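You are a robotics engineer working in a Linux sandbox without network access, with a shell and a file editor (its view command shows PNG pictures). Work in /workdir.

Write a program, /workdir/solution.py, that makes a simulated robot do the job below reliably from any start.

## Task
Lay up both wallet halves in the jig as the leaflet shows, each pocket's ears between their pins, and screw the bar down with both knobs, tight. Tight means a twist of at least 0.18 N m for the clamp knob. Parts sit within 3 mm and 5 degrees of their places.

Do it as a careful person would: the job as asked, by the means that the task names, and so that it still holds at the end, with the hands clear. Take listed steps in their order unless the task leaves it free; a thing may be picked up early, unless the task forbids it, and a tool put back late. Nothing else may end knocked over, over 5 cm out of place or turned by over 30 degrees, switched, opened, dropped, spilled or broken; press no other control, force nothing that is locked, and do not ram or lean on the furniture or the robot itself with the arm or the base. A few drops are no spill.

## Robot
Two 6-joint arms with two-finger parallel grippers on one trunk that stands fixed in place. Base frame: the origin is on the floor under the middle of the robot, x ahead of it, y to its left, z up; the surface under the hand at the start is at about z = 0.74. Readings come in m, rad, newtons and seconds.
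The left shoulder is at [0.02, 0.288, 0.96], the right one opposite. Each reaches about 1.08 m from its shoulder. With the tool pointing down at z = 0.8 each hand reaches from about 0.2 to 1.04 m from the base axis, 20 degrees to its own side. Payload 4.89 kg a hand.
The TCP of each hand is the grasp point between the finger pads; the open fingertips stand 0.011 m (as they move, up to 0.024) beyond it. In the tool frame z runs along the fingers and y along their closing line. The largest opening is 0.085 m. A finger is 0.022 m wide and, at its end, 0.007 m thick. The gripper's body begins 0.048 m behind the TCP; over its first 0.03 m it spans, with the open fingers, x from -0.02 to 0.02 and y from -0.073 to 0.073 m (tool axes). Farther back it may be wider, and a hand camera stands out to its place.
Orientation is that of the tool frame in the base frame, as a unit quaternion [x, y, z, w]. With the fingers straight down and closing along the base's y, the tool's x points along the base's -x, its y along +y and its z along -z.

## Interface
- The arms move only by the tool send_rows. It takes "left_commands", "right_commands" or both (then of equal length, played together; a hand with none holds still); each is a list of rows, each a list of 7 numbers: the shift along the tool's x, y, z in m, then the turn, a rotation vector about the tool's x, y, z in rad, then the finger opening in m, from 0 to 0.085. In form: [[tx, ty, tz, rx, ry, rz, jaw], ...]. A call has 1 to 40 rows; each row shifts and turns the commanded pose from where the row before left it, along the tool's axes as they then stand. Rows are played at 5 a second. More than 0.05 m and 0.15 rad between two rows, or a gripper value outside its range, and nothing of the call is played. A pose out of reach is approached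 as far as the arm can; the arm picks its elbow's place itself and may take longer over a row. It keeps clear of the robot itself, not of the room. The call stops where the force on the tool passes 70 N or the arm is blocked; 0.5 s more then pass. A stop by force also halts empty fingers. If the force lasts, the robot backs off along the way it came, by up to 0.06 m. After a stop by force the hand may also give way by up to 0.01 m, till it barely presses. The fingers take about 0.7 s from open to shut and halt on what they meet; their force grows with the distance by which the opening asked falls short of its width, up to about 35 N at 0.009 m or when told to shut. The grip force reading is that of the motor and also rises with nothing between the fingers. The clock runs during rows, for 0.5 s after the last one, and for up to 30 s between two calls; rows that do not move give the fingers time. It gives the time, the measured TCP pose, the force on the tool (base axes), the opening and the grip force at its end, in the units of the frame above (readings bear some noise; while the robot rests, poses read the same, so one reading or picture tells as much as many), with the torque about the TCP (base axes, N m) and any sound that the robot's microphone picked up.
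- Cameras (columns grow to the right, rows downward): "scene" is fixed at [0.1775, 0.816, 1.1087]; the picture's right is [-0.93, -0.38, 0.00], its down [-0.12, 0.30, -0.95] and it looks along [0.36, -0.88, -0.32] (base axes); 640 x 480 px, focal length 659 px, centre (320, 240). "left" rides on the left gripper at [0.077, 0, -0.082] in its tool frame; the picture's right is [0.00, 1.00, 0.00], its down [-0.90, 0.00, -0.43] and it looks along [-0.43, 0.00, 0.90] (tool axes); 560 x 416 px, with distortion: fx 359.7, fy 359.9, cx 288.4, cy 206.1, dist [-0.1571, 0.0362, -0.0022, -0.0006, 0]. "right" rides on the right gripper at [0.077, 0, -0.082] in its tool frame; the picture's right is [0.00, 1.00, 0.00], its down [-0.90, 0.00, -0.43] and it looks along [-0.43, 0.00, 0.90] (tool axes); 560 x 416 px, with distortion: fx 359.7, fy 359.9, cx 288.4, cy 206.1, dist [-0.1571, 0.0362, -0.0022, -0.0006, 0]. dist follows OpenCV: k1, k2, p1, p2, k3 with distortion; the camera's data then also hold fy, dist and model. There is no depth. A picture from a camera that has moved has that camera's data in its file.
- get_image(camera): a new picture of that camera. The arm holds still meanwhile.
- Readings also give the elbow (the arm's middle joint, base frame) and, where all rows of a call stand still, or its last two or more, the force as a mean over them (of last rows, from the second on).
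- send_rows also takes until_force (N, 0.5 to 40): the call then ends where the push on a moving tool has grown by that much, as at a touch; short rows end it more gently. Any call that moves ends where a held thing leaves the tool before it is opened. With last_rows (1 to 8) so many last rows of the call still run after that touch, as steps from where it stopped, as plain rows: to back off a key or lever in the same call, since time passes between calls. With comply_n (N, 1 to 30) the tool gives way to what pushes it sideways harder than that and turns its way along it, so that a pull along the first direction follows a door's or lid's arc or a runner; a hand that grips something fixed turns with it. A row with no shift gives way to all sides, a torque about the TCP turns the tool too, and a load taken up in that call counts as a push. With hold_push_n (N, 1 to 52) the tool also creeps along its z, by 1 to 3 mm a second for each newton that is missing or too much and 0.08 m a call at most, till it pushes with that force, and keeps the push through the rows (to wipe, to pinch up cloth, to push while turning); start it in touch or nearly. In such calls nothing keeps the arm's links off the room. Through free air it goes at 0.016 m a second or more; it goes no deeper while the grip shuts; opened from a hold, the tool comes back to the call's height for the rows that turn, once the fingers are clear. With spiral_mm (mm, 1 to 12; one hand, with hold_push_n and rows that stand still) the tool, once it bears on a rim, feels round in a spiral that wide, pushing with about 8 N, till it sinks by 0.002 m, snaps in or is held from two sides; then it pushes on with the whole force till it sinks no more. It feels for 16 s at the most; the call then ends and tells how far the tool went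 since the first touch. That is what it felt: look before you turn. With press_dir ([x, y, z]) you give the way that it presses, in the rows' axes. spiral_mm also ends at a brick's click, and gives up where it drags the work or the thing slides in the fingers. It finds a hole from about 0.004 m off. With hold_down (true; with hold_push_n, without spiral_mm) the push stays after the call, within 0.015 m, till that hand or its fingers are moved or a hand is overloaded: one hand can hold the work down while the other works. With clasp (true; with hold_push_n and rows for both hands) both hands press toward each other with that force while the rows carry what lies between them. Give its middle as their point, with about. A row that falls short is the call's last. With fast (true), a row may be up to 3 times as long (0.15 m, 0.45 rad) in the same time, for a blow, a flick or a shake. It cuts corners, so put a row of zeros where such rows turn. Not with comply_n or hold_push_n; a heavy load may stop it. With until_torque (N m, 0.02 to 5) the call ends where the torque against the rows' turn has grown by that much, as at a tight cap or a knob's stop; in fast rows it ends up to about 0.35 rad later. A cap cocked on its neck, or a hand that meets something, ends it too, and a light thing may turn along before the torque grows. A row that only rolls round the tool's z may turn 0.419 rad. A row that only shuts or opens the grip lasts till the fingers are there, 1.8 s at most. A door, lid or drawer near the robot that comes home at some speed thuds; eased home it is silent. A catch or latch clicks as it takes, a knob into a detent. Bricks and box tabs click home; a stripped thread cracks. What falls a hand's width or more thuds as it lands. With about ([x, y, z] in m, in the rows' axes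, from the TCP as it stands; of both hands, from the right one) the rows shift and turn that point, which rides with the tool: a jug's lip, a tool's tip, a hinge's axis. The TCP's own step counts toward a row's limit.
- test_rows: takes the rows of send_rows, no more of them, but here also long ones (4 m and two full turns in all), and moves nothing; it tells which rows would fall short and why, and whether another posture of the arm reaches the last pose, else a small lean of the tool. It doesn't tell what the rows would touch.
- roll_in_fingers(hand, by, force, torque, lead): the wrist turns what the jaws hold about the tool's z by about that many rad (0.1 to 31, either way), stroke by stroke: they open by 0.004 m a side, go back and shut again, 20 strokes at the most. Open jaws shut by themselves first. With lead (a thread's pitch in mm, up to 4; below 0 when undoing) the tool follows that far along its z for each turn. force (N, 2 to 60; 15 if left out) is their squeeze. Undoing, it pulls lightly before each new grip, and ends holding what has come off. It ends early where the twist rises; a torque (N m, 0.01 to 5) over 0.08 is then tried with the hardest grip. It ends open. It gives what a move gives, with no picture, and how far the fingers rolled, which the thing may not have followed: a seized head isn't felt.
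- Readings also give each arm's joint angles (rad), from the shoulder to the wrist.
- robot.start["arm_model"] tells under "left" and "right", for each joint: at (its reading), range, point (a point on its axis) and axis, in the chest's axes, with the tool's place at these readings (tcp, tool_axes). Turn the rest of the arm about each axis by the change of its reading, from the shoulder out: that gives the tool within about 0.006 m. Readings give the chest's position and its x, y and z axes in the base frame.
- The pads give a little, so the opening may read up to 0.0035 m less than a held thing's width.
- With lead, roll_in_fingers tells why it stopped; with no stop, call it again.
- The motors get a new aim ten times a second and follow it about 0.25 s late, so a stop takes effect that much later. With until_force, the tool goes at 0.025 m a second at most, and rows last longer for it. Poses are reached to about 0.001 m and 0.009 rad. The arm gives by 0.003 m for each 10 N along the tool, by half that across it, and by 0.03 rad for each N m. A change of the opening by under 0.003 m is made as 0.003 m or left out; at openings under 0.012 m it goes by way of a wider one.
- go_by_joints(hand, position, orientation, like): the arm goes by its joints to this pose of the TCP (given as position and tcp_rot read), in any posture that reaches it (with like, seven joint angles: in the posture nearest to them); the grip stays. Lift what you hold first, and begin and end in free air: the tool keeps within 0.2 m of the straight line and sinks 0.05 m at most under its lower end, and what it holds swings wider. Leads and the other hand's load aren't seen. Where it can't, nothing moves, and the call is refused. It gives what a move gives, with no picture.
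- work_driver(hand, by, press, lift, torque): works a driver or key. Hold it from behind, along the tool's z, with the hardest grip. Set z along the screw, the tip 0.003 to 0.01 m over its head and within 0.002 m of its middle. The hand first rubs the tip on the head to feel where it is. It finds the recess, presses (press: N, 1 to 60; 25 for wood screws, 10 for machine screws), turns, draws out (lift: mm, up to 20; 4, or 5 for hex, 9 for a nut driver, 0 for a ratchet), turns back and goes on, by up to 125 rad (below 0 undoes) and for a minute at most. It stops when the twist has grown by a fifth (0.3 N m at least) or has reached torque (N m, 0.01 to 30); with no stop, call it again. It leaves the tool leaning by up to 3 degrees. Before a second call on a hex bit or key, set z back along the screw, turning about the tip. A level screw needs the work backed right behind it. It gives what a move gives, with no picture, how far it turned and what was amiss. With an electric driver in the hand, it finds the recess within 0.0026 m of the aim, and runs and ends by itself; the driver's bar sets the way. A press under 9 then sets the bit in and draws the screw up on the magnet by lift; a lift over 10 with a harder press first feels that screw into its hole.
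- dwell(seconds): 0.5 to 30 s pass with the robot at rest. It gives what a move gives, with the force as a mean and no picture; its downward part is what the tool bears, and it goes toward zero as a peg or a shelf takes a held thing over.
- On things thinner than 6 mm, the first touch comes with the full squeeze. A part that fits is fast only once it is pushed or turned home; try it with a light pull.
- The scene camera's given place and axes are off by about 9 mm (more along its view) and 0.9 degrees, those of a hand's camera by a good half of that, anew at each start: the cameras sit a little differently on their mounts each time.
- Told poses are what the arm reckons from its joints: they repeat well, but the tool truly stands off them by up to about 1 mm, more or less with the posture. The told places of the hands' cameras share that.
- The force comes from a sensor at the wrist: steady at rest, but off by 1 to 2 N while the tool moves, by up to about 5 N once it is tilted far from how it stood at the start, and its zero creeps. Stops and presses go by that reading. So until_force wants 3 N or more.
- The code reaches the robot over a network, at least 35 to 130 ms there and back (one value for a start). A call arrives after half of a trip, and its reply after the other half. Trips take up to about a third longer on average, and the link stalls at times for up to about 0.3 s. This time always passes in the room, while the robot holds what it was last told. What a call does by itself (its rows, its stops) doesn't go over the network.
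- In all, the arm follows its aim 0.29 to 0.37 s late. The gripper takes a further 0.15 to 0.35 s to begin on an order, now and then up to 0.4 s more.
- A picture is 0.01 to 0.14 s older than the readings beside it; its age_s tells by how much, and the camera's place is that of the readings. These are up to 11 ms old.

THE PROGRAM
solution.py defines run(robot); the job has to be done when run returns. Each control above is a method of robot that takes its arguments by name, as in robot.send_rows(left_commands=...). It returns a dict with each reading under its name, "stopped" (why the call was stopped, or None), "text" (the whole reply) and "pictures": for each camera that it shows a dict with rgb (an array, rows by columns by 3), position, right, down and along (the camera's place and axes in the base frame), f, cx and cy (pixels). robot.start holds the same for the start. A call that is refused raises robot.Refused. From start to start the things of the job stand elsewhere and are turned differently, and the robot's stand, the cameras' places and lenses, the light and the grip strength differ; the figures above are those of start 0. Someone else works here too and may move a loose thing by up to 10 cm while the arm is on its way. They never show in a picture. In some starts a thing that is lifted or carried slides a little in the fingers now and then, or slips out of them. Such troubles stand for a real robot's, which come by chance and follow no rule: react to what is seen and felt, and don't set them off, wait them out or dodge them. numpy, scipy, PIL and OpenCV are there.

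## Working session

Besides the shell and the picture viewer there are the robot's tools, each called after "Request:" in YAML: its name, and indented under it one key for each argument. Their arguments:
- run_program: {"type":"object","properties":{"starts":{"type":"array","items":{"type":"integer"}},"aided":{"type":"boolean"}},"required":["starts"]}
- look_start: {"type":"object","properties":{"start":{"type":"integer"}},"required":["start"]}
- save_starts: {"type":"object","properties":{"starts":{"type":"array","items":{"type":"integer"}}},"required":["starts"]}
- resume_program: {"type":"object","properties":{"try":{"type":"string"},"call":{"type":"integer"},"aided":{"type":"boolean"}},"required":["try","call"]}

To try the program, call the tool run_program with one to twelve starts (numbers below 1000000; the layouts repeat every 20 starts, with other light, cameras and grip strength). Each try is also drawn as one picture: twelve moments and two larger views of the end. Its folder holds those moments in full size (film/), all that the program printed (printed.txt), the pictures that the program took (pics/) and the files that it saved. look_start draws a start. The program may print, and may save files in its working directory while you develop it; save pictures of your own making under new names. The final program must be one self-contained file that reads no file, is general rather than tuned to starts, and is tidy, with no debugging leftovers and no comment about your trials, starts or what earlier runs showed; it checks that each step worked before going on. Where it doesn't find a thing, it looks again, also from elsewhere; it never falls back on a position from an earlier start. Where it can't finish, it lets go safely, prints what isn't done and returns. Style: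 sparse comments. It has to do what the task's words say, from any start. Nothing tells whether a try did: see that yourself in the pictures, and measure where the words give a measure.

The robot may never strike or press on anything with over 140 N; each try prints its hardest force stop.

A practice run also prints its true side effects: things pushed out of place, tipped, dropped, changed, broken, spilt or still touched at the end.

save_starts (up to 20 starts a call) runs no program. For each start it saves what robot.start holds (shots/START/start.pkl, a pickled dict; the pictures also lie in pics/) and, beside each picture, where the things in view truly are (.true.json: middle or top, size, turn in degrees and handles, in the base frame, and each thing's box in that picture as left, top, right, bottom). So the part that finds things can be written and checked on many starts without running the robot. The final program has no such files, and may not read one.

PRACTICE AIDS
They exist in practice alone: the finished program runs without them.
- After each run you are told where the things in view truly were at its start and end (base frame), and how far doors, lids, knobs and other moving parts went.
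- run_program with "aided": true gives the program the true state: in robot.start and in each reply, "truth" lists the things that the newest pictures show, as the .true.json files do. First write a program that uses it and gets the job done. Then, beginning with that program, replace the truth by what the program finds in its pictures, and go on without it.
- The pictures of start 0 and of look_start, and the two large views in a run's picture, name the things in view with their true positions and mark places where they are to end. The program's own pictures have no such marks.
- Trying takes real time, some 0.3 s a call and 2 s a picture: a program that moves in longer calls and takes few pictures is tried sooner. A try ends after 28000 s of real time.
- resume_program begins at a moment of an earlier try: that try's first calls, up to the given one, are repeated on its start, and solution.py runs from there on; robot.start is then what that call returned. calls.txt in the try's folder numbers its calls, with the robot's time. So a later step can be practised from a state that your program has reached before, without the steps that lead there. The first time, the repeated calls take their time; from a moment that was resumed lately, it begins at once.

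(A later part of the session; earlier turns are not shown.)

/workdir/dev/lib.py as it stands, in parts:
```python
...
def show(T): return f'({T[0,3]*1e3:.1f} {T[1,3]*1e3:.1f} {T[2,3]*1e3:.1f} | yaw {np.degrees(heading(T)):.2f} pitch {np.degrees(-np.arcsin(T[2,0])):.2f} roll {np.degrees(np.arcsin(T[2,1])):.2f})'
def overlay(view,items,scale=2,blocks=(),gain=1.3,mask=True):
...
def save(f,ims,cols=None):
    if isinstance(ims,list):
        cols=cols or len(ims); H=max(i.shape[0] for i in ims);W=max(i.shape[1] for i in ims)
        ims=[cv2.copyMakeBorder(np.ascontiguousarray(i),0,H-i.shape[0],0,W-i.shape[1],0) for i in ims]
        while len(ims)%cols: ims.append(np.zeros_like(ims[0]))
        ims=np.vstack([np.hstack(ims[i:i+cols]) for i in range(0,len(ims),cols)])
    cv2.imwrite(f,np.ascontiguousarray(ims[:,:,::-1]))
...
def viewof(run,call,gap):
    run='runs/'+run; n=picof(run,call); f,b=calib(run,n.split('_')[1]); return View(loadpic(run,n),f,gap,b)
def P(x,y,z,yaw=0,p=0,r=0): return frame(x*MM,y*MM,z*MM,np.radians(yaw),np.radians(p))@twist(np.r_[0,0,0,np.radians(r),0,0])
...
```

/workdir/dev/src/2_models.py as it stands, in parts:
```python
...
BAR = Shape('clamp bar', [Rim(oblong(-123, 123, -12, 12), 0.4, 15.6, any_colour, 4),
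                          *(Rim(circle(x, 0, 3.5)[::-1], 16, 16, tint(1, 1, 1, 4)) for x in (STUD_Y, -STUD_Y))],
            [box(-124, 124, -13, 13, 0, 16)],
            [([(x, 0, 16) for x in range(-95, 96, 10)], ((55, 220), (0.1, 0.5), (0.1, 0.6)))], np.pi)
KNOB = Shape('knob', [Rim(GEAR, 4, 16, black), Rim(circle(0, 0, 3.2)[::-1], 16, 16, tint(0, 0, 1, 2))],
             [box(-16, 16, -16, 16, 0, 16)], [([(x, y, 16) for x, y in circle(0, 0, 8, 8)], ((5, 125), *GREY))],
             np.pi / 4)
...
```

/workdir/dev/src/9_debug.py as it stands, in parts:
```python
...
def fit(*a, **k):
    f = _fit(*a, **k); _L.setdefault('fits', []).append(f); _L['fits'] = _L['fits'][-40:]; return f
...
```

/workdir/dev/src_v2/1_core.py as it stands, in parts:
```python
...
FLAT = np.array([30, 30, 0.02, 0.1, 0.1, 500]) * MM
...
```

```bash
cd /workdir; cat dev/src/3_arm.py dev/src/4_job.py
```

```text
# The arms

OPEN = 0.085
CLEAR = TABLE + 0.14
JITTER = np.array([1.2, 1.2, 1.2, 11, 11, 11]) * MM


class Arm:
    """`pose` is the commanded pose, from which rows count. The arm follows it to within JITTER."""

    def __init__(self, robot, name):
        self.robot, self.name = robot, name
        self.side = 1 if name == 'left' else -1
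        self.reply = robot.start
        self.bias = np.zeros(3)
        self.pose = self.measured()
        self.jaw = OPEN
        self.fix, self.balance = np.eye(4), 1.0

    def read(self, what):
        return np.array(self.reply[f'{self.name}_{what}'])

    def measured(self):
        tool = frame(*self.read('position') - self.bias)
        tool[:3, :3] = Rotation.from_quat(self.read('tcp_rot')).as_matrix()
        return tool @ inv(TOOL)

    def reconcile(self, seen, gain):
        miss = difference(self.pose, seen)
        self.pose = seen if norm(miss[3:]) > 0.05 else self.pose @ twist(miss * np.where(abs(miss) > JITTER, 1, gain))

    def unwound(self, pose):
        """The pose's yaw, counted the way that the wrist can turn there, and its remaining tilt."""
        bearing = np.arctan2(pose[1, 3] - 0.288 * self.side, pose[0, 3] - 0.02)
        yaw = bearing + wrap(heading(pose) - bearing)
        return np.r_[yaw, Rotation.from_matrix((frame(yaw=-yaw) @ pose)[:3, :3]).as_rotvec()]

    def send(self, steps, **options):
        rows = [[*map(float, step), float(self.jaw)] for step in steps]
        for first in range(0, len(rows), 40):
            self.reply = self.robot.send_rows(**{f'{self.name}_commands': rows[first:first + 40]}, **options)
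            if self.reply['stopped']:
                break

    def move(self, target, step=0.04, touch=None):
        """Go straight to the target, or only till a push of `touch` newtons. Tell whether it got there."""
        start, end = (np.r_[pose[:3, 3], self.unwound(pose)] for pose in (self.pose, target))
        count = max(norm((end - start)[:3]) / step, abs(end - start)[3:].sum() / min(0.13, 5 * step), 1)
        if touch:
            shares = np.linspace(0, 1, int(np.ceil(count)) + 1)
        else:
            shares = (1 - np.cos(np.linspace(0, np.pi, int(np.ceil(count * np.pi / 2)) + 1))) / 2
        path = [frame(*at[:4]) @ twist(np.r_[0, 0, 0, at[4:]]) @ TOOL for at in start + np.outer(shares, end - start)]
        steps = [difference(a, b) for a, b in zip(path, path[1:])]
        self.send(steps + [np.zeros(6)], **({'until_force': touch} if touch else {}))
        miss = difference(target, self.measured())
        arrived = not self.reply['stopped'] and norm(miss[:3]) < 6 * MM and norm(miss[3:]) < 0.05
        self.pose = target
        if not arrived:
            self.reconcile(self.measured(), 0)
        return arrived

    def go(self, target, step=0.04):
        if not self.move(target, step):
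            raise Trouble(f'the {self.name} hand did not get there ({self.reply["stopped"] or "out of reach"})')

    def rise(self, height, step=0.02):
        if self.pose[2, 3] < height:
            self.move(raised(self.pose, height - self.pose[2, 3]), step)

    def travel(self, target):
        self.rise(CLEAR)
        self.move(target)

    def grip(self, opening):
        self.jaw = np.clip(opening, 0, OPEN)
        self.send([np.zeros(6)])

    def holds(self, part):
        return abs(self.read('finger_gap') - part.width - 0.5 * MM) < 3.5 * MM

    def roll(self, angle, torque):
        """Screw the thing between the fingers in. Tell whether the twist reached `torque`."""
        self.reply = self.robot.roll_in_fingers(hand=self.name, by=angle, force=15, torque=torque, lead=1.0)
        self.pose, self.jaw = self.measured(), float(self.read('finger_gap'))
        return 'rose to the torque' in (self.reply['stopped'] or '')

    def look(self):
        picture = self.robot.get_image(camera=self.name)['pictures'][self.name]
        view = View(picture, self.fix, float(self.read('finger_gap')), self.balance)
        self.bias = self.read('position') - view.hand[:3, 3]
        self.reconcile(view.hand, np.repeat([0.3, 0.15], 3))
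        return view


# The job

OVERVIEW = TABLE + 0.32
CARRY = TABLE + 0.1
ATTEMPTS = 6
TWISTS = 0.2, 0.27, 0.35
JIG_LOOKOUTS = [(0.55, 0), (0.45, -0.1), (0.68, -0.1), (0.68, 0.15), (0.45, 0.15), (0.55, 0.35)]
# These count from the jig, with y toward the arm's own side.
PART_LOOKOUTS = [(-0.08, 0.32), (-0.02, 0.3), (-0.08, 0.14), (-0.16, 0.34), (-0.06, 0.46)]
OVER_JIG = (-0.06, 0)


def upright(pose, height):
    return frame(pose[0, 3], pose[1, 3], height, heading(pose))


def turned_toward(pose, shape, yaw):
    """Of the poses that look alike for this shape, the one that heads nearest to `yaw`."""
    return pose @ frame(yaw=shape.period * round(wrap(yaw - heading(pose)) / shape.period))


def best_fit(views, part, guess, spread, least):
    """Fit a part that may have shifted, or swung about the line between the fingers; None if it is not there."""
    fits = [fit(views, part.shape, guess, spread)]
    if fits[0].quality < 0.9:
        pivot = frame(part.grip_x)
        turns = [frame(pitch=pitch) for pitch in np.radians([4, -4, 9, -9, 15, -15, 22, -22, 30, -30])]
        turns += [frame(yaw=yaw) for yaw in np.radians([11, -11, 22]) if part is KNOB_PART]
        fits += [fit(views, part.shape, guess @ pivot @ turn @ inv(pivot), spread) for turn in turns]
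        fits.append(fit(views, part.shape, guess, spread, reaches=(24, 16, 10, 6, 4, 3, 3)))
    found = max(fits, key=lambda found: found.quality + 0.05 * (found is fits[0]))
    return found.pose if found.quality > least and has_colours(views[-1], part.shape, found.pose) else None


def level_fit(views, part, pose):
    """One picture leaves open how high a thing lies. Move it along that line of sight till all pictures agree."""
    ray = (views[0].pose - pose)[:3, 3]
    guesses = [upright(frame(*ray * (z - pose[2, 3]) / ray[2]) @ pose, z) for z in TABLE + np.arange(0, 60, 9) * MM]
    return max((fit(views, part.shape, guess) for guess in guesses), key=lambda found: found.quality).pose


def resting_pose(view, part, guess):
    """Fit a loose part, and level it if it lies flat on a known floor; None if it is not there."""
    pose = best_fit([view], part, guess, LOOSE, 0.68)
    for floor in (part.rest, TABLE, BOARD):
        if pose is not None and abs(pose[2, 3] - floor) < 3 * MM and lean(pose) < 0.05:
            return fit([view], part.shape, upright(pose, floor)).pose
    return pose


def lies_at(part, pose, place):
    (x0, y0, _), (x1, y1, _) = part.shape.solids[0]
    corners = np.array([(x, y, 0) for x in (x0, x1) for y in (y0, y1)])
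    heights = placed(inv(place) @ pose, corners)[:, 2]
    return norm((pose - place)[:2, 3]) < 2.2 * MM and abs(heights).max() < part.slack


class Job:
    def __init__(self, robot):
        self.arms = [Arm(robot, 'left'), Arm(robot, 'right')]
        self.jig = None
        self.laid = []
        self.taken = None

    # The jig

    def laden_jig(self):
        things = [(JIG, np.eye(4)), *self.laid]
        return replace(JIG, covers=[block for shape, place in things for block in shape.blocks(place)])

    def find_jig(self, arm):
        near = [] if self.jig is None else [self.jig[:2, 3] + OVER_JIG]
        for x, y in near + [(x, y * arm.side) for x, y in JIG_LOOKOUTS]:
            arm.travel(frame(x, y, OVERVIEW))
            found = search(arm.look(), self.laden_jig(), TABLE, 0.6)
            if found:
                self.jig = upright(found[0].pose, TABLE)
                return True
        return False

    def calibrate(self, arm):
        """Find the camera's true mount and its white from views of the empty jig."""
        views = []
        for yaw, pitch, distance, y in [(0, 0.3, 0.27, 0), (-1.4, 0.15, 0.26, 0), (0, -0.2, 0.22, 0.04),
                                        (1.4, 0.15, 0.26, 0), (0, 0, 0.2, -0.04)]:
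            hand = frame(yaw=yaw * arm.side, pitch=pitch)
            aim = self.jig[:3, 3] + [0, y * arm.side, BED_TOP * MM]
            arm.move(frame(*aim - placed(hand @ MOUNT, np.array([0, 0, distance]))) @ hand)
            views.append(arm.look())
        found = fit(views, self.laden_jig(), self.jig, FLAT, (), (24, 16, 10, 6, 4, 3, 3), MOUNTING)
        if found.quality < 0.75:
            return False
        arm.fix, self.jig = found.fix, found.pose
        beds = placed(self.jig, np.array([(x, y, BED_TOP) for x in (-40, -20, 0) for y in (BED_Y, -BED_Y)]) * MM)
        white = np.median(views[0].sample(views[0].project(beds)), 0)
        arm.balance = white.mean() / white
        return True

    def track_jig(self, views, blocks):
        """The jig's pose as these very pictures show it."""
        found = fit(views, self.laden_jig(), self.jig, NEARLY_FLAT, blocks)
        if found.quality < 0.5 or found.matched < 30:
            raise Trouble('the jig is not where it was')
        self.jig = upright(found.pose, TABLE)
        return found.pose

    def look_from(self, arm, lookout):
        x, y = (0.6, 0) if self.jig is None else self.jig[:2, 3]
        arm.travel(frame(x + lookout[0], y + lookout[1] * arm.side, OVERVIEW))

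    def park(self, arm):
        self.look_from(arm, PART_LOOKOUTS[0])

    def survey(self):
        self.park(self.arms[1])
        for arm in self.arms:
            if not any(self.find_jig(arm) and self.calibrate(arm) for _ in range(3)):
                raise Trouble(f'the {arm.name} camera did not find the jig')
            self.park(arm)

    # Taking a part

    def is_laid(self, view, part, pose):
        laid = [view.project((self.jig @ place)[:3, 3]) for shape, place in self.laid if shape is part.shape]
        return any(norm(view.project(pose[:3, 3]) - pixel) < 14 for pixel in laid)

    def facing(self, arm, part, pose, attempt=0):
        """Of the part's poses that look alike, the one to take it by."""
        if part is BAR_PART:
            yaw = -0.6 * arm.side
        elif part is KNOB_PART:
            yaw = 0.8 * arm.side * (0, 1, -1, 2)[attempt % 4]
        else:
            yaw = heading(self.jig) if norm((pose - self.jig)[:2, 3]) < 0.1 else 0
        return turned_toward(pose, part.shape, yaw)

    def find(self, arm, part, lookouts):
        """The pose of such a part that is not laid yet, or None."""
        for lookout in lookouts:
            self.look_from(arm, lookout)
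            far = arm.look()
            floors = (part.rest, TABLE + 35 * MM) if lookout is OVER_JIG else (part.rest,)
            sightings = [found for floor in floors for found in search(far, part.shape, floor, 0.7)
                         if not self.is_laid(far, part, found.pose)]
            if sightings:
                pose = self.facing(arm, part, max(sightings, key=lambda found: found.quality).pose)
                arm.jaw = part.opening
                arm.move(upright(pose, pose[2, 3] + 80 * MM) @ part.grip)
                near = arm.look()
                pose = resting_pose(near, part, level_fit([far, near], part, pose))
                if pose is not None and not self.is_laid(near, part, pose):
                    return pose
        return None

    def take(self, arm, part, pose):
        """Grip the part and lift it. Return its pose in the hand."""
        grip, arm.jaw = part.grip, part.opening
        arm.go(raised(pose @ grip, 30 * MM), 0.015)
        for _ in range(3):
            if not arm.move(pose @ grip, 4 * MM, touch=6):
                # Something lies beside the part; a thick one can still be gripped above that.
                tips = (inv(pose) @ arm.measured())[2, 3] - fingertip(part.opening) + 0.7 * MM
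                if tips > part.top - 4.5 * MM:
                    raise Trouble(f'the fingers met something beside the {part.shape.name}')
                grip = raised(part.grip, tips - part.tips)
                arm.go(pose @ grip)
            view = arm.look()
            pose = resting_pose(view, part, pose)
            miss = np.full(6, np.inf) if pose is None else difference(pose @ grip, arm.pose)
            if norm(miss[:3]) > 5 * MM or norm(miss[3:]) > 0.15:
                raise Trouble(f'the {part.shape.name} has moved')
            if norm(miss[:3]) < 1.2 * MM and norm(miss[3:]) < 0.04:
                break
        self.taken = arm, part, arm.pose
        arm.grip(part.width - 9 * MM)
        if arm.holds(part):
            arm.move(raised(arm.pose, CARRY - pose[2, 3]), 0.015)
        if not arm.holds(part):
            raise Trouble(f'the {part.shape.name} is not in the fingers')
        return inv(view.hand) @ pose

    def release(self, arm, part):
        arm.grip(part.width + 8 * MM)
        self.taken = None

    def let_go(self):
        """Put back whatever is held where it was taken, and free the fingers."""
        if self.taken:
            arm, part, origin = self.taken
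            if arm.holds(part) and norm((arm.pose - origin)[:3, 3]) > 3 * MM:
                above = raised(origin, CARRY - part.rest)
                arm.rise(above[2, 3])
                arm.move(above, 0.025)
                arm.move(raised(origin, 25 * MM), 0.015)
                arm.move(origin, 2 * MM, touch=4)
            self.release(arm, part)

    # Setting a part into the jig

    def see_hold(self, arm, part, hold):
        """Take a picture. Return it, and how the part sits in the hand now."""
        if not arm.holds(part):
            raise Trouble(f'the {part.shape.name} slipped out')
        view = arm.look()
        pose = best_fit([view], part, view.hand @ hold, GRIPPED, 0.55)
        if pose is None:
            raise Trouble(f'the {part.shape.name} is not seen in the fingers')
        hold = inv(view.hand) @ pose
        return view, hold @ frame(yaw=-heading(hold)) if part is KNOB_PART else hold

    def align(self, arm, part, target, hold, tolerance):
        """Bring the held part near `target` in the jig. Return its hold and the jig's pose, seen in one picture."""
        jig = self.jig
        for _ in range(4):
            hand = jig @ target @ inv(hold)
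            arm.go(hand, 0.025)
            view, hold = self.see_hold(arm, part, hold)
            jig = self.track_jig([view], part.shape.blocks(view.hand @ hold))
            miss = difference(jig @ target, hand @ hold)
            if norm(miss[:3]) + 0.06 * norm(miss[3:]) < tolerance:
                return hold, jig
        raise Trouble(f'the {part.shape.name} could not be lined up')

    def insert(self, arm, part, place, hold):
        """Carry the held part over its place and lower it in."""
        high = raised(place, CARRY - TABLE - place[2, 3])
        entry = raised(place, part.entry - place[2, 3])
        back = (self.jig @ high @ inv(hold))[0, 3] - arm.pose[0, 3]
        if back < -0.03:
            arm.move(frame(back) @ arm.pose, 0.025)
        hold, jig = self.align(arm, part, high, hold, 6 * MM)
        for x, y in [(0, 0), (0, 0), (0.7, 0), (-0.7, 0), (0, 0.7), (0, -0.7)]:
            shift = frame(x * MM, y * MM)
            hold, jig = self.align(arm, part, shift @ entry, hold, 2 * MM)
            above = jig @ shift @ entry @ inv(hold)
            depth = min(part.entry - place[2, 3], (inv(jig) @ above)[2, 3] - fingertip(part.width) - part.lowest)
            arm.go(above, 4 * MM)
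            arm.move(raised(above, -depth), 1.5 * MM, touch=6)
            short = arm.measured()[2, 3] - (above[2, 3] - depth)
            before = hold
            _, hold = self.see_hold(arm, part, hold)
            swing = difference(before, hold)
            if short < 2 * MM and abs(swing[2]) < 2 * MM and abs(swing[4]) < 0.04:
                return
            arm.move(raised(above, 2 * MM + 0.09 * abs(swing[4])), 5 * MM)
        raise Trouble(f'the {part.shape.name} does not go down into its place')

    def inspect(self, arm, part, place):
        """Look at the part in the jig, from more sides if it seems amiss. Return its pose there, or None."""
        views, lies = [], None
        for x, y, z in [(0, 0, 0.055), (-0.02, 0.06, 0.08), (-0.02, -0.06, 0.08)]:
            arm.go(self.jig @ place @ part.grip @ frame(x, y, z), 0.02 if arm.pose[2, 3] < CLEAR else 0.04)
            views.append(arm.look())
            pose = best_fit(views, part, self.jig @ place, LOOSE, 0.6)
            jig = self.track_jig(views, part.shape.blocks(self.jig @ place if pose is None else pose))
            lies = None if pose is None else inv(jig) @ pose
            if lies is not None and lies_at(part, lies, place):
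                break
        return lies

    def install(self, arm, part, place):
        """Bring a part into its place. Return the arm that did it."""
        carried, trouble = False, Trouble(f'the {part.shape.name} does not stay in its place')
        for attempt in range(ATTEMPTS + 1):
            if part is BAR_PART:
                place = inv(self.jig) @ self.facing(arm, part, self.jig @ place)
            try:
                lies = self.inspect(arm, part, place) if carried else None
                if lies is not None and lies_at(part, lies, place):
                    self.laid.append((part.shape, place))
                    return arm
                if attempt == ATTEMPTS:
                    break
                lookouts = [OVER_JIG, *PART_LOOKOUTS] if carried else [*PART_LOOKOUTS, OVER_JIG]
                pose = self.find(arm, part, lookouts) if lies is None else self.jig @ lies
                if pose is None:
                    self.park(arm)
                    arm = self.arms[arm is self.arms[0]]
                    raise Trouble(f'no {part.shape.name} was found')
                hold = self.take(arm, part, self.facing(arm, part, pose, attempt))
                carried = True
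                self.insert(arm, part, place, hold)
                self.release(arm, part)
                arm.rise(arm.pose[2, 3] + 30 * MM, 0.01)
            except Trouble as latest:
                trouble = latest
                self.let_go()
                self.find_jig(arm)
        raise trouble

    # The knobs

    def fasten(self, arm, seat):
        """Screw the knob on its stud down to its seat on the bar, and tighten it."""
        tight = False
        for _ in range(4):
            arm.jaw = KNOB_PART.width + 16 * MM
            lies = self.inspect(arm, KNOB_PART, raised(seat, 3 * MM))
            if lies is None or norm((lies - seat)[:2, 3]) > 4 * MM:
                raise Trouble('the knob is not on its stud')
            gap = max(0, lies[2, 3] - seat[2, 3])
            if tight and gap < 2.5 * MM:
                return
            hand = self.jig @ raised(seat, gap) @ KNOB_PART.grip
            arm.go(raised(hand, 25 * MM), 0.015)
            if not arm.move(hand, 3 * MM, touch=6):
                raise Trouble('the fingers met something beside the knob')
            tight = any(arm.roll(15, TWISTS[0]) for _ in range(4))
            for torque in TWISTS[1:]:
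                arm.roll(0.6, torque)
            arm.rise(arm.pose[2, 3] + 30 * MM, 0.01)
        raise Trouble('the knob does not get tight')

    def clamp(self, arm, seat):
        self.fasten(self.install(arm, KNOB_PART, raised(seat, (THREAD_START - BAR_TOP - 0.5) * MM)), seat)

    def steps(self):
        """The leaflet's steps, each as its name, its action and that action's arguments."""
        ahead = 1 if np.cos(heading(self.jig)) > -0.3 else -1
        steps = [(f'{arm.name} layer {level + 1} ({part.shape.name})', self.install, arm, part,
                  frame(x * MM, ahead * arm.side * BED_Y * MM, (BED_TOP + level * LEATHER) * MM))
                 for level, (part, x) in enumerate(LAYERS) for arm in self.arms]
        steps.append(('clamp bar', self.install, self.arms[1], BAR_PART,
                      frame(STUD_X * MM, 0, (SPACER_TOP + 0.7) * MM, np.pi / 2)))
        seats = [frame(STUD_X * MM, ahead * arm.side * STUD_Y * MM, BAR_TOP * MM) for arm in self.arms]
        return steps + [(f'{arm.name} knob', self.clamp, arm, seat) for arm, seat in zip(self.arms, seats)]

    def clear(self):
        for arm in self.arms:
            if arm.pose[2, 3] < OVERVIEW - 0.01:
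                self.park(arm)


def run(robot):
    job = Job(robot)
    steps = [('the whole lay-up',)]
    try:
        job.survey()
        steps = job.steps()
        while steps:
            _, action, *arguments = steps[0]
            action(*arguments)
            steps.pop(0)
            job.clear()
    except (Trouble, robot.Refused) as trouble:
        print(f'Stopped: {trouble}. Not done: {", ".join(step[0] for step in steps)}.')
        job.let_go()
        job.clear()
```

```bash
cd /workdir; cat dev/src/9_debug.py; cat dev/build.sh; cat dev/lib.py; cat dev/slips.py; cat dev/mk_resume.py; ls dev runs | head -120
```

```text
# ---- development logging (not part of the final program) ----
import time as _time, sys as _sys
_L = {'truth': None, 'pic': 0, 'calls': 0, 't': 0}
def _show(T): return 'None' if T is None else f'({T[0,3]*1e3:.1f} {T[1,3]*1e3:.1f} {T[2,3]*1e3:.1f}|y{np.degrees(heading(T)):.2f} p{np.degrees(-np.arcsin(T[2,0])):.2f} r{np.degrees(np.arcsin(T[2,1])):.2f})'
_F = open('log.txt', 'w')
def _log(*a): print(f'[{_L["calls"]} {_L["t"]:.0f}s]', *a, file=_F, flush=True)
_NAMES = {'jig': 'wallet jig', 'lining': 'black lining', 'tan pocket': 'tan skived pocket', 'natural pocket': 'natural skived pocket', 'red pocket': 'red tooled pocket', 'clamp bar': 'clamp bar', 'knob': 'clamp knob'}
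def _true(shape, pose):
    if not _L['truth'] or pose is None: return ''
    mid = placed(pose, np.array([0, 0, {'jig': 30, 'clamp bar': 8, 'knob': 8}.get(shape.name, .8) * MM]))
    c = [t for t in _L['truth'] if t['name'] == _NAMES[shape.name]]
    if not c: return ''
    t = min(c, key=lambda t: norm(t['centre'] - mid))
    return f'  TRUE err {((mid - t["centre"]) * 1e3).round(1)} yaw {t["yaw"]} tilt {t["tilt"]}'
class _Robot:
    def __init__(s, r): s.r = r; s.start = r.start; s.Refused = r.Refused
    def __getattr__(s, n):
        def call(**k):
            o = getattr(s.r, n)(**k); _L['calls'] += 1; _L['truth'] = o.get('truth', _L['truth']); _L['t'] = o.get('t', _L['t'])
            ex = [l for l in o['text'].split('\n') if not l.startswith(('t:', 'left', 'right', 'chest'))]
            if n != 'get_image' and (o['stopped'] or ex):
                h = k.get('hand', 'left' if 'left_commands' in k else 'right'); _log('  ROBOT', n, ex, o[h + '_position'], o[h + '_force'], o[h + '_finger_gap'])
            return o
        return call
_tinit = Trouble.__init__
def _trouble(self, *a):
    if 'does not stay' not in a[0]: _log('TROUBLE', *a); print(_L['calls'], a[0][:70])
    _tinit(self, *a)
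Trouble.__init__ = _trouble
_fit = fit
def fit(*a, **k):
    f = _fit(*a, **k); _L.setdefault('fits', []).append(f); _L['fits'] = _L['fits'][-40:]; return f
def _q(pose):
    m = [f for f in _L['fits'] if f.pose is pose]
    return f'q{m[-1].quality:.2f}/{m[-1].matched}' if m else 'best q%.2f' % max(f.quality for f in _L['fits'][-12:])
_best = best_fit
def best_fit(views, part, guess, *a, **k):
    p = _best(views, part, guess, *a, **k)
    f = _sys._getframe(1); n = f.f_code.co_name
    if n in ('see_hold', 'resting_pose'): n = f.f_back.f_code.co_name
    _log('  fit', n, _show(p), _q(p), 'inhand', _show(None if p is None else inv(views[-1].hand) @ p), _true(part.shape, p)); return p
def _wrap(name, after):
    old = getattr(Job, name)
    def new(self, *a, **k):
        r = old(self, *a, **k); after(self, r, *a); return r
    setattr(Job, name, new)
_wrap('calibrate', lambda s, r, arm: _log('calibrated', r, arm.name, (difference(np.eye(4), arm.fix) * 1e3).round(1), _show(s.jig), f'q{_L["fits"][-1].quality:.2f}', np.round(arm.balance, 2), _true(JIG, s.jig)))
_wrap('find_jig', lambda s, r, arm: _log('JIG', r, _show(s.jig), _q(None), _true(JIG, s.jig)))
_wrap('find', lambda s, r, arm, part, *a: _log('FIND', arm.name, part.shape.name, _show(r), _q(r), _true(part.shape, r)))
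_wrap('track_jig', lambda s, r, *a: _log('  jig', _show(r), f'q{_L["fits"][-1].quality:.2f}/{_L["fits"][-1].matched}'))
_wrap('insert', lambda s, r, arm, *a: _log('  inserted', arm.read('position'), arm.read('force'), arm.read('finger_gap')))
_wrap('inspect', lambda s, r, arm, part, place: _log('INSPECT', arm.name, part.shape.name, None if r is None else ((difference(place, r) * 1e3).round(1), lies_at(part, r, place))))
_run = run
def run(robot):
    np.set_printoptions(suppress=True, linewidth=200)
    _run(_Robot(robot))
    _log('END')
#!/bin/bash
# build.sh [final]
cd /workdir/dev
if [ "$1" = final ]; then cat src/[1-4]_*.py > ../solution.py; else cat src/[1-4]_*.py src/9_debug.py $1 > ../solution.py; fi
python -m pyflakes ../solution.py 2>/dev/null | grep -v redefinition; python -c "import ast;ast.parse(open('/workdir/solution.py').read())"; wc -l ../solution.py
import glob,json,pickle,os,sys
_D=os.path.dirname(os.path.abspath(__file__))
for _f in sorted(glob.glob(_D+'/src/[0-8]_*.py')): exec(compile(open(_f).read(),_f,'exec'))
def loadpic(run,name):
    d=json.load(open(f'{_D}/../{run}/pics/{name}.json')); d['rgb']=cv2.imread(f'{_D}/../{run}/pics/{name}.png')[:,:,::-1].copy(); return d
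def show(T): return f'({T[0,3]*1e3:.1f} {T[1,3]*1e3:.1f} {T[2,3]*1e3:.1f} | yaw {np.degrees(heading(T)):.2f} pitch {np.degrees(-np.arcsin(T[2,0])):.2f} roll {np.degrees(np.arcsin(T[2,1])):.2f})'
def overlay(view,items,scale=2,blocks=(),gain=1.3,mask=True):
    im=cv2.resize(np.clip(view.image*gain,0,255).astype(np.uint8),None,fx=scale,fy=scale,interpolation=cv2.INTER_CUBIC)
    for it in items:
        shape,pose=it[:2]; bl=it[2] if len(it)>2 else blocks
        pts,_,found,across,st=view.trace(shape,pose,bl,3)
        if not len(pts): continue
        px=view.project(placed(pose,pts)); miss=((px-found)*across).sum(1)
        for p,m,s in zip(px,miss,st):
            c=(0,255,0) if abs(m)<1.2 and s>1 else (255,0,255) if s>1 else (0,128,255)
            cv2.circle(im,tuple((((p+.5)*scale-.5)*16).astype(int)),20,c,-1,cv2.LINE_AA,4)
    return im[::-1,::-1]
def ortho(view,pose,z,hu,hv,res,gain=1.3):
    U,V=np.meshgrid(np.arange(hu,-hu,-res),np.arange(hv,-hv,-res),indexing='ij')
    px=view.project(placed(pose,np.stack([U,V,np.full_like(U,z)],-1)*MM)).astype(np.float32)
    return np.clip(cv2.remap(view.image,px,None,cv2.INTER_CUBIC)*gain,0,255).astype(np.uint8)
def draw(im,pts,hu,hv,res,c=(0,255,255)):
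    p=np.array(pts,float); q=np.c_[(hv-p[:,1])/res,(hu-p[:,0])/res]
    ov=im.copy(); cv2.polylines(ov,[(q*16).astype(np.int32)],True,c,1,cv2.LINE_AA,4); return cv2.addWeighted(im,.4,ov,.6,0)
def save(f,ims,cols=None):
    if isinstance(ims,list):
        cols=cols or len(ims); H=max(i.shape[0] for i in ims);W=max(i.shape[1] for i in ims)
        ims=[cv2.copyMakeBorder(np.ascontiguousarray(i),0,H-i.shape[0],0,W-i.shape[1],0) for i in ims]
        while len(ims)%cols: ims.append(np.zeros_like(ims[0]))
        ims=np.vstack([np.hstack(ims[i:i+cols]) for i in range(0,len(ims),cols)])
    cv2.imwrite(f,np.ascontiguousarray(ims[:,:,::-1]))
SHAPES={s.name:s for s in (LINING,TAN,NATURAL,RED,BAR,KNOB)}
PARTS={p.shape.name:p for p in (LINING_PART,TAN_PART,NATURAL_PART,RED_PART,BAR_PART,KNOB_PART)}
def recview(r): return View(r['picture'],r['fix'],r['gap'],r['balance'])
def plain(v,scale=2,gain=1.3): return cv2.resize(np.clip(v.image*gain,0,255).astype(np.uint8),None,fx=scale,fy=scale,interpolation=cv2.INTER_CUBIC)[::-1,::-1]
import re
def calib(run,arm):
    l=[x for x in open(f'{_D}/../{run}/'+('log.txt' if os.path.exists(f'{_D}/../{run}/log.txt') else 'printed.txt')) if 'calibrated True '+arm in x][-1]
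    g=re.findall(r'\[([-\d\. e]+)\]',l); return twist(np.array(g[0].split(),float)*MM),np.array(g[1].split(),float)
def picof(run,call):
    """picture name taken by the given call number"""
    calls=[l.split() for l in open(f'{_D}/../{run}/calls.txt')]; k=[int(c[0]) for c in calls if c[-1]=='get_image'].index(call)
    fs=sorted((os.path.basename(f)[:-4] for f in glob.glob(f'{_D}/../{run}/pics/*.png') if not os.path.basename(f).startswith('000')),key=lambda n:int(n.split('_')[0]))
    return fs[k]
def viewof(run,call,gap):
    run='runs/'+run; n=picof(run,call); f,b=calib(run,n.split('_')[1]); return View(loadpic(run,n),f,gap,b)
def P(x,y,z,yaw=0,p=0,r=0): return frame(x*MM,y*MM,z*MM,np.radians(yaw),np.radians(p))@twist(np.r_[0,0,0,np.radians(r),0,0])
def crop(v,im,pose,S,h=300):
    c=v.project(pose[:3,3]); cx,cy=int((559-c[0])*S),int((415-c[1])*S); return im[max(0,cy-h):cy+h,max(0,cx-h):cx+h]
import sys,re,glob,numpy as np
for f in sorted(sum((glob.glob(f'/workdir/runs/{p}*/log.txt')+glob.glob(f'/workdir/runs/{p}*/printed.txt') for p in sys.argv[1:]),[])):
    last=None; name=''; n=0; out=[]
    for l in open(f):
        m=re.search(r'FIND (\w+ [a-z ]+)',l)
        if m: name=m[1]; last=None; n+=1
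        m=re.search(r'^\[(\d+) (\d+)s\]\s+fit (\w+) .*inhand \(([-\d.]+) ([-\d.]+) ([-\d.]+)\|y([-\d.]+) p([-\d.]+) r([-\d.]+)',l)
        if m:
            h=np.array(m.groups()[3:],float)
            if m[3] in('align','insert') and last is not None:
                d=h-last
                if abs(d[:3]).max()>1.6 or abs(d[4:]).max()>2.2: out.append(f'  #{n} {name} call {m[1]} {lastk}->{m[3]} {d.round(1)}')
            last=h; lastk=m[3]
        if 'left the tool' in l and 'ROBOT' in l: out.append(f'  #{n} {name} DROP {l[:60]}')
    print(f.split('/')[-2],len(out)); print('\n'.join(out[:8]),end='\n' if out else '')
"""mk_resume.py run -> prints python that restores calibration"""
import sys,re
t=open(f'/workdir/runs/{sys.argv[1]}/log.txt').read().split('\n')
print('def _restore(job):')
for i,a in enumerate(('left','right')):
    l=[x for x in t if 'calibrated True '+a in x][-1]
    g=re.findall(r'\[([-\d\. e]+)\]',l)
    print(f'    job.arms[{i}].fix = twist(np.array({[float(x) for x in g[0].split()]}) * MM); job.arms[{i}].balance = np.array({[float(x) for x in g[1].split()]})')
m=re.search(r'\(([-\d.]+) ([-\d.]+) ([-\d.]+)\|y([-\d.]+)',l)
print(f'    job.jig = frame({m[1]} * MM, {m[2]} * MM, TABLE, np.radians({m[4]}))')
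dev:
all_left.png
all_right.png
all_scene.png
ba.py
bot.txt
build.sh
chk.py
col.py
fix12.npy
fix12.pkl
geo.py
lay.py
lib.py
m.png
m2.png
mk_resume.py
mont.py
o1.py
o2.py
r42.py
slips.py
src
src_v1
src_v2
t1.py
t2.py
t3.py
t4.py
t5.py
t6.py
t7.py
t8.py
x1.py
x2.py
x3.py
x4.py
x5.py

runs:
002_start1
003_start1
004_start12
005_start12
006_start12
007_start12
008_start12
009_start12
010_start12
011_start20
011_start21
011_start22
011_start23
011_start24
011_start25
011_start26
011_start27
011_start28
011_start29
011_start30
011_start31
012_start32
013_start32
014_start32
015_start32
016_start32
016_start47
017_start32
018_start42
018_start43
018_start47
018_start49
019_start42
020_start42
021_start42
022_start50
022_start51
022_start53
022_start54
022_start55
022_start56
022_start57
022_start58
022_start59
022_start60
022_start61
022_start64
023_start49
023_start51
023_start54
023_start57
```

```bash
cd /workdir; awk -F'[][ ]' '$2>=250' runs/023_start51/log.txt | cut -c1-220 | head -120
```

```text
[251 445s]   fit inspect (699.1 -36.1 773.8|y0.28 p-0.27 r-0.10) q0.90/108 inhand (-30.5 -1.1 -65.1|y0.22 p-0.23 r-0.05)   TRUE err [ 1.1 -0.1  0.6] yaw -90.0 tilt 0
[251 445s]   jig (725.8 20.4 740.0|y0.11 p-0.01 r-0.08) q0.86/223
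[251 445s] INSPECT right red pocket (array([-0.3, -0.6,  0.3, -0.4, -4.7,  3. ]), np.True_)
[257 458s]   fit find (810.3 -305.8 750.9|y87.79 p-1.00 r-0.37) q1.00/134 inhand (53.9 0.3 -105.3|y-0.01 p-1.10 r-0.20)   TRUE err [0.3 0.1 1.9] yaw -92.0 tilt 0
[257 458s] FIND right clamp bar (810.2 -306.1 749.0|y87.78 p0.00 r0.00) q0.75/130   TRUE err [ 0.2 -0.1  0. ] yaw -92.0 tilt 0
[260 462s]   fit take (811.4 -305.6 760.7|y87.01 p-5.90 r0.79) q0.86/59 inhand (54.3 -1.0 -15.7|y-0.78 p-5.99 r0.95)   TRUE err [ 1.5 -0.5 11.7] yaw -92.0 tilt 0
[260 462s] TROUBLE the clamp bar has moved
[263 470s] JIG True (725.8 19.9 740.0|y0.13 p-0.00 r0.00) best q0.92   TRUE err [ 0.8 -0.1  0. ] yaw -90.0 tilt 0
[267 485s]   fit find (810.4 -305.9 751.0|y87.78 p-1.24 r-0.18) q1.00/133 inhand (54.2 -0.1 -105.3|y-0.01 p-1.31 r-0.30)   TRUE err [ 0.3 -0.1  2. ] yaw -92.0 tilt 0
[267 485s] FIND right clamp bar (810.3 -306.3 749.0|y87.78 p0.00 r0.00) q0.75/130   TRUE err [ 0.3 -0.3  0. ] yaw -92.0 tilt 0
[270 490s]   fit take (811.1 -305.2 760.8|y86.94 p-6.03 r1.24) q0.86/60 inhand (54.6 -0.8 -15.5|y-0.83 p-6.11 r1.09)   TRUE err [ 1.2 -0.1 11.7] yaw -92.0 tilt 0
[270 490s] TROUBLE the clamp bar has moved
[273 498s] JIG True (725.9 19.9 740.0|y0.07 p-0.00 r0.00) best q0.92   TRUE err [ 0.9 -0.1  0. ] yaw -90.0 tilt 0
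[277 512s]   fit find (810.2 -305.9 750.9|y87.73 p-1.12 r-0.14) q1.00/134 inhand (53.8 -0.6 -105.3|y-0.21 p-1.04 r-0.41)   TRUE err [ 0.2 -0.1  1.9] yaw -92.0 tilt 0
[277 512s] FIND right clamp bar (810.2 -306.3 749.0|y87.73 p0.00 r0.00) q0.75/132   TRUE err [ 0.2 -0.3  0. ] yaw -92.0 tilt 0
[280 518s]   fit take (809.9 -306.6 750.5|y87.80 p-0.31 r0.12) q0.95/78 inhand (53.3 0.1 -26.6|y-0.15 p-0.24 r-0.17)   TRUE err [-0.1 -0.6  1.5] yaw -92.0 tilt 0
[285 530s]   fit align (704.6 19.3 841.4|y89.72 p-0.17 r-0.04) q0.99/62 inhand (53.2 0.1 -26.4|y-0.16 p-0.23 r-0.30)   TRUE err [ 0.6 -0.7  1.4] yaw -90.0 tilt 0
[285 530s]   jig (725.6 20.1 740.5|y0.17 p-0.02 r0.16) q0.79/172
[287 531s]   fit align (703.8 20.1 804.3|y90.24 p-0.09 r-0.05) q0.92/59 inhand (53.2 0.1 -26.4|y-0.13 p-0.23 r-0.29)   TRUE err [0.8 0.  2.3] yaw -90.0 tilt 0
[287 531s]   jig (725.7 19.9 740.6|y0.11 p0.02 r0.12) q0.76/137
[290 537s]   fit insert (704.0 19.4 777.7|y90.23 p-0.62 r-0.01) q0.85/55 inhand (53.2 0.2 -25.9|y-0.08 p-0.55 r-0.23)   TRUE err [-0.   0.3  1.7] yaw -90.0 tilt 0
[290 537s]   inserted [ 0.7042 -0.0344  0.8031] [-0.7 -0.4  1.8] 0.0242
[294 542s]   fit inspect (704.9 19.3 778.4|y90.20 p-0.46 r-1.66) q0.76/109 inhand (52.2 -0.6 -79.4|y-0.09 p-0.44 r-1.87)   TRUE err [0.7 0.3 2.4] yaw -90.0 tilt 0
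[294 542s]   jig (725.8 20.1 740.5|y0.12 p-0.03 r0.14) q0.73/172
[294 542s] INSPECT right clamp bar (array([ -0.6,  -1.1,   2.3, -28.4,  -5.6,   1.4]), np.True_)
[300 554s]   fit find (710.3 216.4 745.9|y-0.12 p-3.54 r0.52) q0.78/51 inhand (2.4 0.5 -110.0|y-0.07 p-3.53 r0.54)   TRUE err [-0.2  1.3 -3.1] yaw -90.0 tilt 0
[300 554s] FIND left knob (710.3 216.4 745.9|y-0.12 p-3.54 r0.52) q0.78/51   TRUE err [-0.2  1.3 -3.1] yaw -90.0 tilt 0
[303 559s]   fit take (708.4 216.1 749.2|y0.20 p-0.25 r0.38) q0.72/47 inhand (-2.5 -0.3 -24.2|y0.22 p3.27 r-0.10)   TRUE err [-1.6  1.   0.2] yaw -90.0 tilt 0
[305 561s]   fit take None best q0.70 inhand None 
[305 561s] TROUBLE the knob has moved
[308 568s] JIG True (723.3 20.5 740.0|y-0.06 p0.00 r0.00) best q0.58   TRUE err [-1.7  0.5  0. ] yaw -90.0 tilt 0
[312 580s]   fit find (708.1 216.1 749.2|y0.32 p0.50 r0.22) q0.80/52 inhand (0.4 0.6 -106.9|y0.35 p0.69 r0.22)   TRUE err [-1.8  1.   0.2] yaw -90.0 tilt 0
[312 580s] FIND left knob (708.3 216.0 749.0|y0.25 p0.00 r0.00) q0.80/52   TRUE err [-1.7  1.   0. ] yaw -90.0 tilt 0
[315 587s]   fit take None best q0.63 inhand None 
[315 587s] TROUBLE the knob has moved
[318 594s] JIG True (723.1 20.5 740.0|y-0.02 p0.00 r0.00) best q0.58   TRUE err [-1.9  0.5  0. ] yaw -90.0 tilt 0
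[322 606s]   fit find (708.3 216.2 749.0|y0.40 p0.71 r0.53) q0.80/52 inhand (0.4 0.3 -106.6|y0.35 p0.81 r0.53)   TRUE err [-1.6  1.1 -0. ] yaw -90.0 tilt 0
[322 606s] FIND left knob (708.4 216.1 749.0|y0.28 p0.00 r0.00) q0.75/49   TRUE err [-1.6  1.1 -0. ] yaw -90.0 tilt 0
[325 613s]   fit take None best q0.68 inhand None 
[325 613s] TROUBLE the knob has moved
[328 619s] JIG True (723.0 20.5 740.0|y-0.05 p0.00 r0.00) best q0.56   TRUE err [-2.   0.5  0. ] yaw -90.0 tilt 0
[332 631s]   fit find (708.2 216.0 748.8|y0.41 p0.56 r0.43) q0.77/50 inhand (0.5 0.4 -106.8|y0.54 p0.67 r0.46)   TRUE err [-1.7  0.9 -0.2] yaw -90.0 tilt 0
[332 631s] FIND left knob (708.3 215.9 749.0|y0.36 p0.00 r0.00) q0.77/50   TRUE err [-1.7  0.9 -0. ] yaw -90.0 tilt 0
[335 642s]   fit take None best q0.65 inhand None 
[335 642s] TROUBLE the knob has moved
[338 650s] JIG True (723.5 20.6 740.0|y-0.11 p0.00 r0.00) best q0.55   TRUE err [-1.5  0.6  0. ] yaw -90.0 tilt 0
[342 662s]   fit find (708.1 216.0 749.0|y0.44 p0.97 r0.55) q0.73/48 inhand (0.5 0.7 -106.6|y0.60 p1.23 r0.58)   TRUE err [-1.8  1.   0. ] yaw -90.0 tilt 0
[342 662s] FIND left knob (708.3 215.9 749.0|y0.37 p0.00 r0.00) q0.78/51   TRUE err [-1.7  0.9 -0. ] yaw -90.0 tilt 0
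[345 667s]   fit take (707.5 215.9 749.9|y0.08 p0.42 r0.09) q0.70/46 inhand (-0.6 0.2 -25.8|y-0.27 p0.61 r0.12)   TRUE err [-2.5  0.9  0.9] yaw -90.0 tilt 0
[349 674s]   fit align (701.7 131.1 840.4|y-0.06 p-0.40 r0.28) q0.73/42 inhand (0.4 0.4 -26.5|y-0.42 p-0.21 r0.31)   TRUE err [-1.4  1.   0.4] yaw -90.0 tilt 1
[349 674s]   jig (723.2 20.8 740.5|y-0.08 p0.01 r-0.00) q0.75/130
[351 675s]   fit align (701.1 131.3 804.5|y-0.55 p0.35 r0.10) q0.76/42 inhand (0.0 0.4 -26.2|y-0.41 p0.12 r0.40)   TRUE err [-1.9  1.3  0.5] yaw -91.0 tilt 1
[351 675s]   jig (723.2 21.1 740.2|y-0.07 p0.17 r-0.07) q0.79/115
[354 679s]   fit insert (700.9 131.1 797.8|y-0.62 p0.06 r0.05) q0.76/41 inhand (0.1 0.5 -26.1|y-0.49 p-0.23 r0.35)   TRUE err [-1.1  1.1  0.8] yaw -91.0 tilt 0
[354 679s]   inserted [0.7024 0.1305 0.8243] [-0.9  0.6  2.5] 0.0289
[358 684s]   fit inspect (701.0 131.2 797.4|y-0.07 p0.38 r0.36) q0.80/52 inhand (-0.3 0.3 -81.0|y0.05 p0.36 r0.26)   TRUE err [-0.9  1.1  0.4] yaw -91.0 tilt 0
[358 684s]   jig (722.8 20.9 740.1|y0.09 p0.03 r-0.02) q0.84/177
[358 684s] INSPECT left knob (array([ 0.3,  0.3,  0.8,  6.6,  6.1, -2.8]), np.True_)
[360 686s]   fit inspect (701.0 131.4 797.5|y-0.31 p-0.08 r0.57) q0.85/55 inhand (-0.2 0.3 -78.8|y-0.17 p-0.09 r0.45)   TRUE err [-1.   1.3  0.5] yaw -91.0 tilt 0
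[360 686s]   jig (722.7 21.1 740.1|y0.10 p0.05 r-0.04) q0.83/175
[360 686s] INSPECT left knob (array([ 0.4,  0.3,  3.4, 10.7, -2.3, -7.1]), np.True_)
[363 745s]   ROBOT roll_in_fingers ['fingers rolled: 14.992', 'strokes: 6'] [0.7021, 0.1299, 0.823] [0.9, -0.2, 0.0] 0.0441
[364 808s]   ROBOT roll_in_fingers ['fingers rolled: 14.992', 'strokes: 6'] [0.7028, 0.1304, 0.821] [0.4, -0.2, 0.0] 0.0441
[365 856s]   ROBOT roll_in_fingers ['fingers rolled: 7.959', 'strokes: 5', 'stopped: the twist at the wrist rose to the torque asked for'] [0.7023, 0.1307, 0.8193] [1.1, -1.1, 0.1] 0.0433
[366 869s]   ROBOT roll_in_fingers ['fingers rolled: 0.0', 'strokes: 2', 'stopped: the twist at the wrist rose to the torque asked for'] [0.7019, 0.1308, 0.8193] [0.5, 0.4, -0.4] 0.0425
[367 882s]   ROBOT roll_in_fingers ['fingers rolled: 0.0', 'strokes: 2', 'stopped: the twist at the wrist rose to the torque asked for'] [0.702, 0.1305, 0.8193] [0.7, -0.3, -0.1] 0.0425
[370 888s]   fit inspect (700.6 131.1 791.9|y12.99 p0.29 r0.41) q0.83/54 inhand (-0.1 -0.0 -83.7|y13.05 p0.12 r0.47)   TRUE err [-1.4  1.1  0.9] yaw -122.0 tilt 0
[370 888s]   jig (722.7 20.9 740.1|y0.12 p0.05 r-0.04) q0.85/177
[370 888s] INSPECT left knob (array([  0. ,   0.3,  -2.2,   7.1,   5. , 224.7]), np.True_)
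[376 898s]   fit find (689.4 -199.3 747.2|y-1.84 p0.74 r-0.10) q0.80/52 inhand (1.7 0.1 -108.5|y0.32 p0.47 r-0.19)   TRUE err [ 1.5  0.7 -1.8] yaw -92.0 tilt 0
[376 898s] FIND right knob (688.6 -199.3 749.0|y-2.09 p0.00 r-0.00) q0.82/53   TRUE err [ 0.6  0.7 -0. ] yaw -92.0 tilt 0
[379 903s]   fit take None best q0.70 inhand None 
[379 903s] TROUBLE the knob has moved
[382 910s] JIG True (725.4 20.1 740.0|y0.27 p-0.00 r0.00) best q0.49   TRUE err [0.4 0.1 0. ] yaw -90.0 tilt 0
[386 923s]   fit find (688.7 -199.3 748.3|y-1.79 p1.28 r-0.17) q0.75/49 inhand (0.5 0.6 -107.5|y0.29 p1.13 r-0.14)   TRUE err [ 0.9  0.7 -0.7] yaw -92.0 tilt 0
[386 923s] FIND right knob (688.6 -199.3 749.0|y-1.75 p0.00 r-0.00) q0.75/49   TRUE err [ 0.6  0.7 -0. ] yaw -92.0 tilt 0
[389 930s]   fit take (688.7 -198.8 749.4|y-46.29 p0.07 r0.33) q0.70/46 inhand (-0.8 -0.1 -26.2|y0.21 p-0.13 r0.27)   TRUE err [0.6 1.2 0.4] yaw -92.0 tilt 0
[393 938s]   fit align (704.2 -89.4 840.1|y-0.33 p-0.29 r0.29) q0.84/45 inhand (-0.3 0.3 -26.8|y-0.55 p-0.44 r0.44)   TRUE err [1.1 0.6 0.1] yaw -45.0 tilt 1
[393 938s]   jig (725.1 20.6 740.1|y0.25 p-0.01 r-0.01) q0.69/110
[395 940s]   fit align (703.8 -89.5 803.5|y-0.09 p0.33 r0.27) q0.91/48 inhand (-0.3 0.4 -26.8|y-0.30 p-0.24 r0.69)   TRUE err [ 0.8  0.4 -0.5] yaw -45.0 tilt 1
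[395 940s]   jig (724.8 20.5 739.7|y0.25 p0.11 r0.05) q0.80/101
[398 944s]   fit insert (703.4 -89.9 797.2|y0.12 p-0.01 r-0.17) q0.89/47 inhand (-0.3 0.4 -26.7|y-0.08 p-0.33 r0.65)   TRUE err [1.4 0.1 0.2] yaw -45.0 tilt 0
[398 944s]   inserted [ 0.7032 -0.0906  0.8236] [-0.1  0.4  3.2] 0.0281
[402 949s]   fit inspect (703.5 -89.8 797.0|y0.20 p0.04 r0.25) q0.93/60 inhand (0.1 0.0 -81.4|y-0.03 p-0.03 r0.31)   TRUE err [ 1.5  0.2 -0. ] yaw -45.0 tilt 0
[402 949s]   jig (724.8 20.2 740.0|y0.06 p-0.05 r-0.01) q0.75/161
[402 949s] INSPECT right knob (array([0.6, 0.1, 0.4, 4.5, 1.5, 2.5]), np.True_)
[404 950s]   fit inspect (703.7 -89.8 796.9|y0.06 p-0.43 r0.28) q0.88/57 inhand (1.0 0.6 -79.4|y-0.16 p-0.49 r0.35)   TRUE err [ 1.6  0.2 -0.1] yaw -45.0 tilt 0
[404 950s]   jig (724.9 20.2 739.9|y0.09 p-0.00 r-0.06) q0.77/185
[404 950s] INSPECT right knob (array([ 0.6,  0. ,  2.9,  6. , -7.5, -0.5]), np.True_)
[407 1021s]   ROBOT roll_in_fingers ['fingers rolled: 14.992', 'strokes: 7'] [0.7029, -0.0904, 0.82] [-0.4, 0.3, 0.1] 0.0421
[408 1076s]   ROBOT roll_in_fingers ['fingers rolled: 14.992', 'strokes: 6'] [0.7023, -0.0902, 0.8175] [-0.5, -0.1, 0.4] 0.0421
[409 1125s]   ROBOT roll_in_fingers ['fingers rolled: 7.802', 'strokes: 5', 'stopped: the twist at the wrist rose to the torque asked for'] [0.7018, -0.091, 0.8173] [-0.3, 0.0, -0.4] 0.0425
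[410 1137s]   ROBOT roll_in_fingers ['fingers rolled: 0.0', 'strokes: 2', 'stopped: the twist at the wrist rose to the torque asked for'] [0.7019, -0.091, 0.8173] [-0.6, 0.4, 0.3] 0.0425
[411 1150s]   ROBOT roll_in_fingers ['fingers rolled: 0.0', 'strokes: 2', 'stopped: the twist at the wrist rose to the torque asked for'] [0.702, -0.0909, 0.8173] [-0.2, 0.8, 0.8] 0.0425
[414 1155s]   fit inspect (702.8 -90.0 791.2|y15.18 p0.29 r-0.51) q0.80/52 inhand (0.3 -0.6 -85.0|y15.19 p0.04 r-0.64)   TRUE err [0.8 0.1 0.2] yaw -75.0 tilt 0
[414 1155s]   jig (724.6 20.1 739.9|y-0.04 p0.04 r-0.06) q0.75/178
[414 1155s] INSPECT right knob (array([  0.2,  -0.1,  -2.8,  -8.4,   3.1, 265.7]), np.True_)
[416 1160s] END
```

```bash
cd /workdir/dev; cat > t9.py <<'E'
from lib import *
run='023_start51'
ims=[]
for call,gap,shape,pose in [(260,.034,BAR,P(810.2,-306.1,749,87.78)),(315,.038,KNOB,P(708.3,216,749,0.25)),(312,.038,KNOB,P(708.3,216,749,0.25)),(379,.038,KNOB,P(688.6,-199.3,749,-2.09))]:
    v=viewof(run,call,gap)
    f=fit([v],shape,pose,FLAT)
    print(call,show(f.pose),f.quality,f.matched)
    ims.append(overlay(v,[(shape,f.pose)],scale=2,gain=1.6))
save('m.png',ims,2)
E
python t9.py
```

```text
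260 (810.0 -306.5 749.0 | yaw 87.83 pitch 0.00 roll 0.00) 0.9083333333333333 79
315 (708.3 216.2 749.0 | yaw -0.12 pitch -0.00 roll 0.00) 0.5333333333333334 36
312 (708.3 216.0 749.0 | yaw 0.25 pitch 0.00 roll 0.00) 0.8 52
379 (688.7 -198.9 749.0 | yaw -2.26 pitch -0.00 roll 0.00) 0.6666666666666666 44
```

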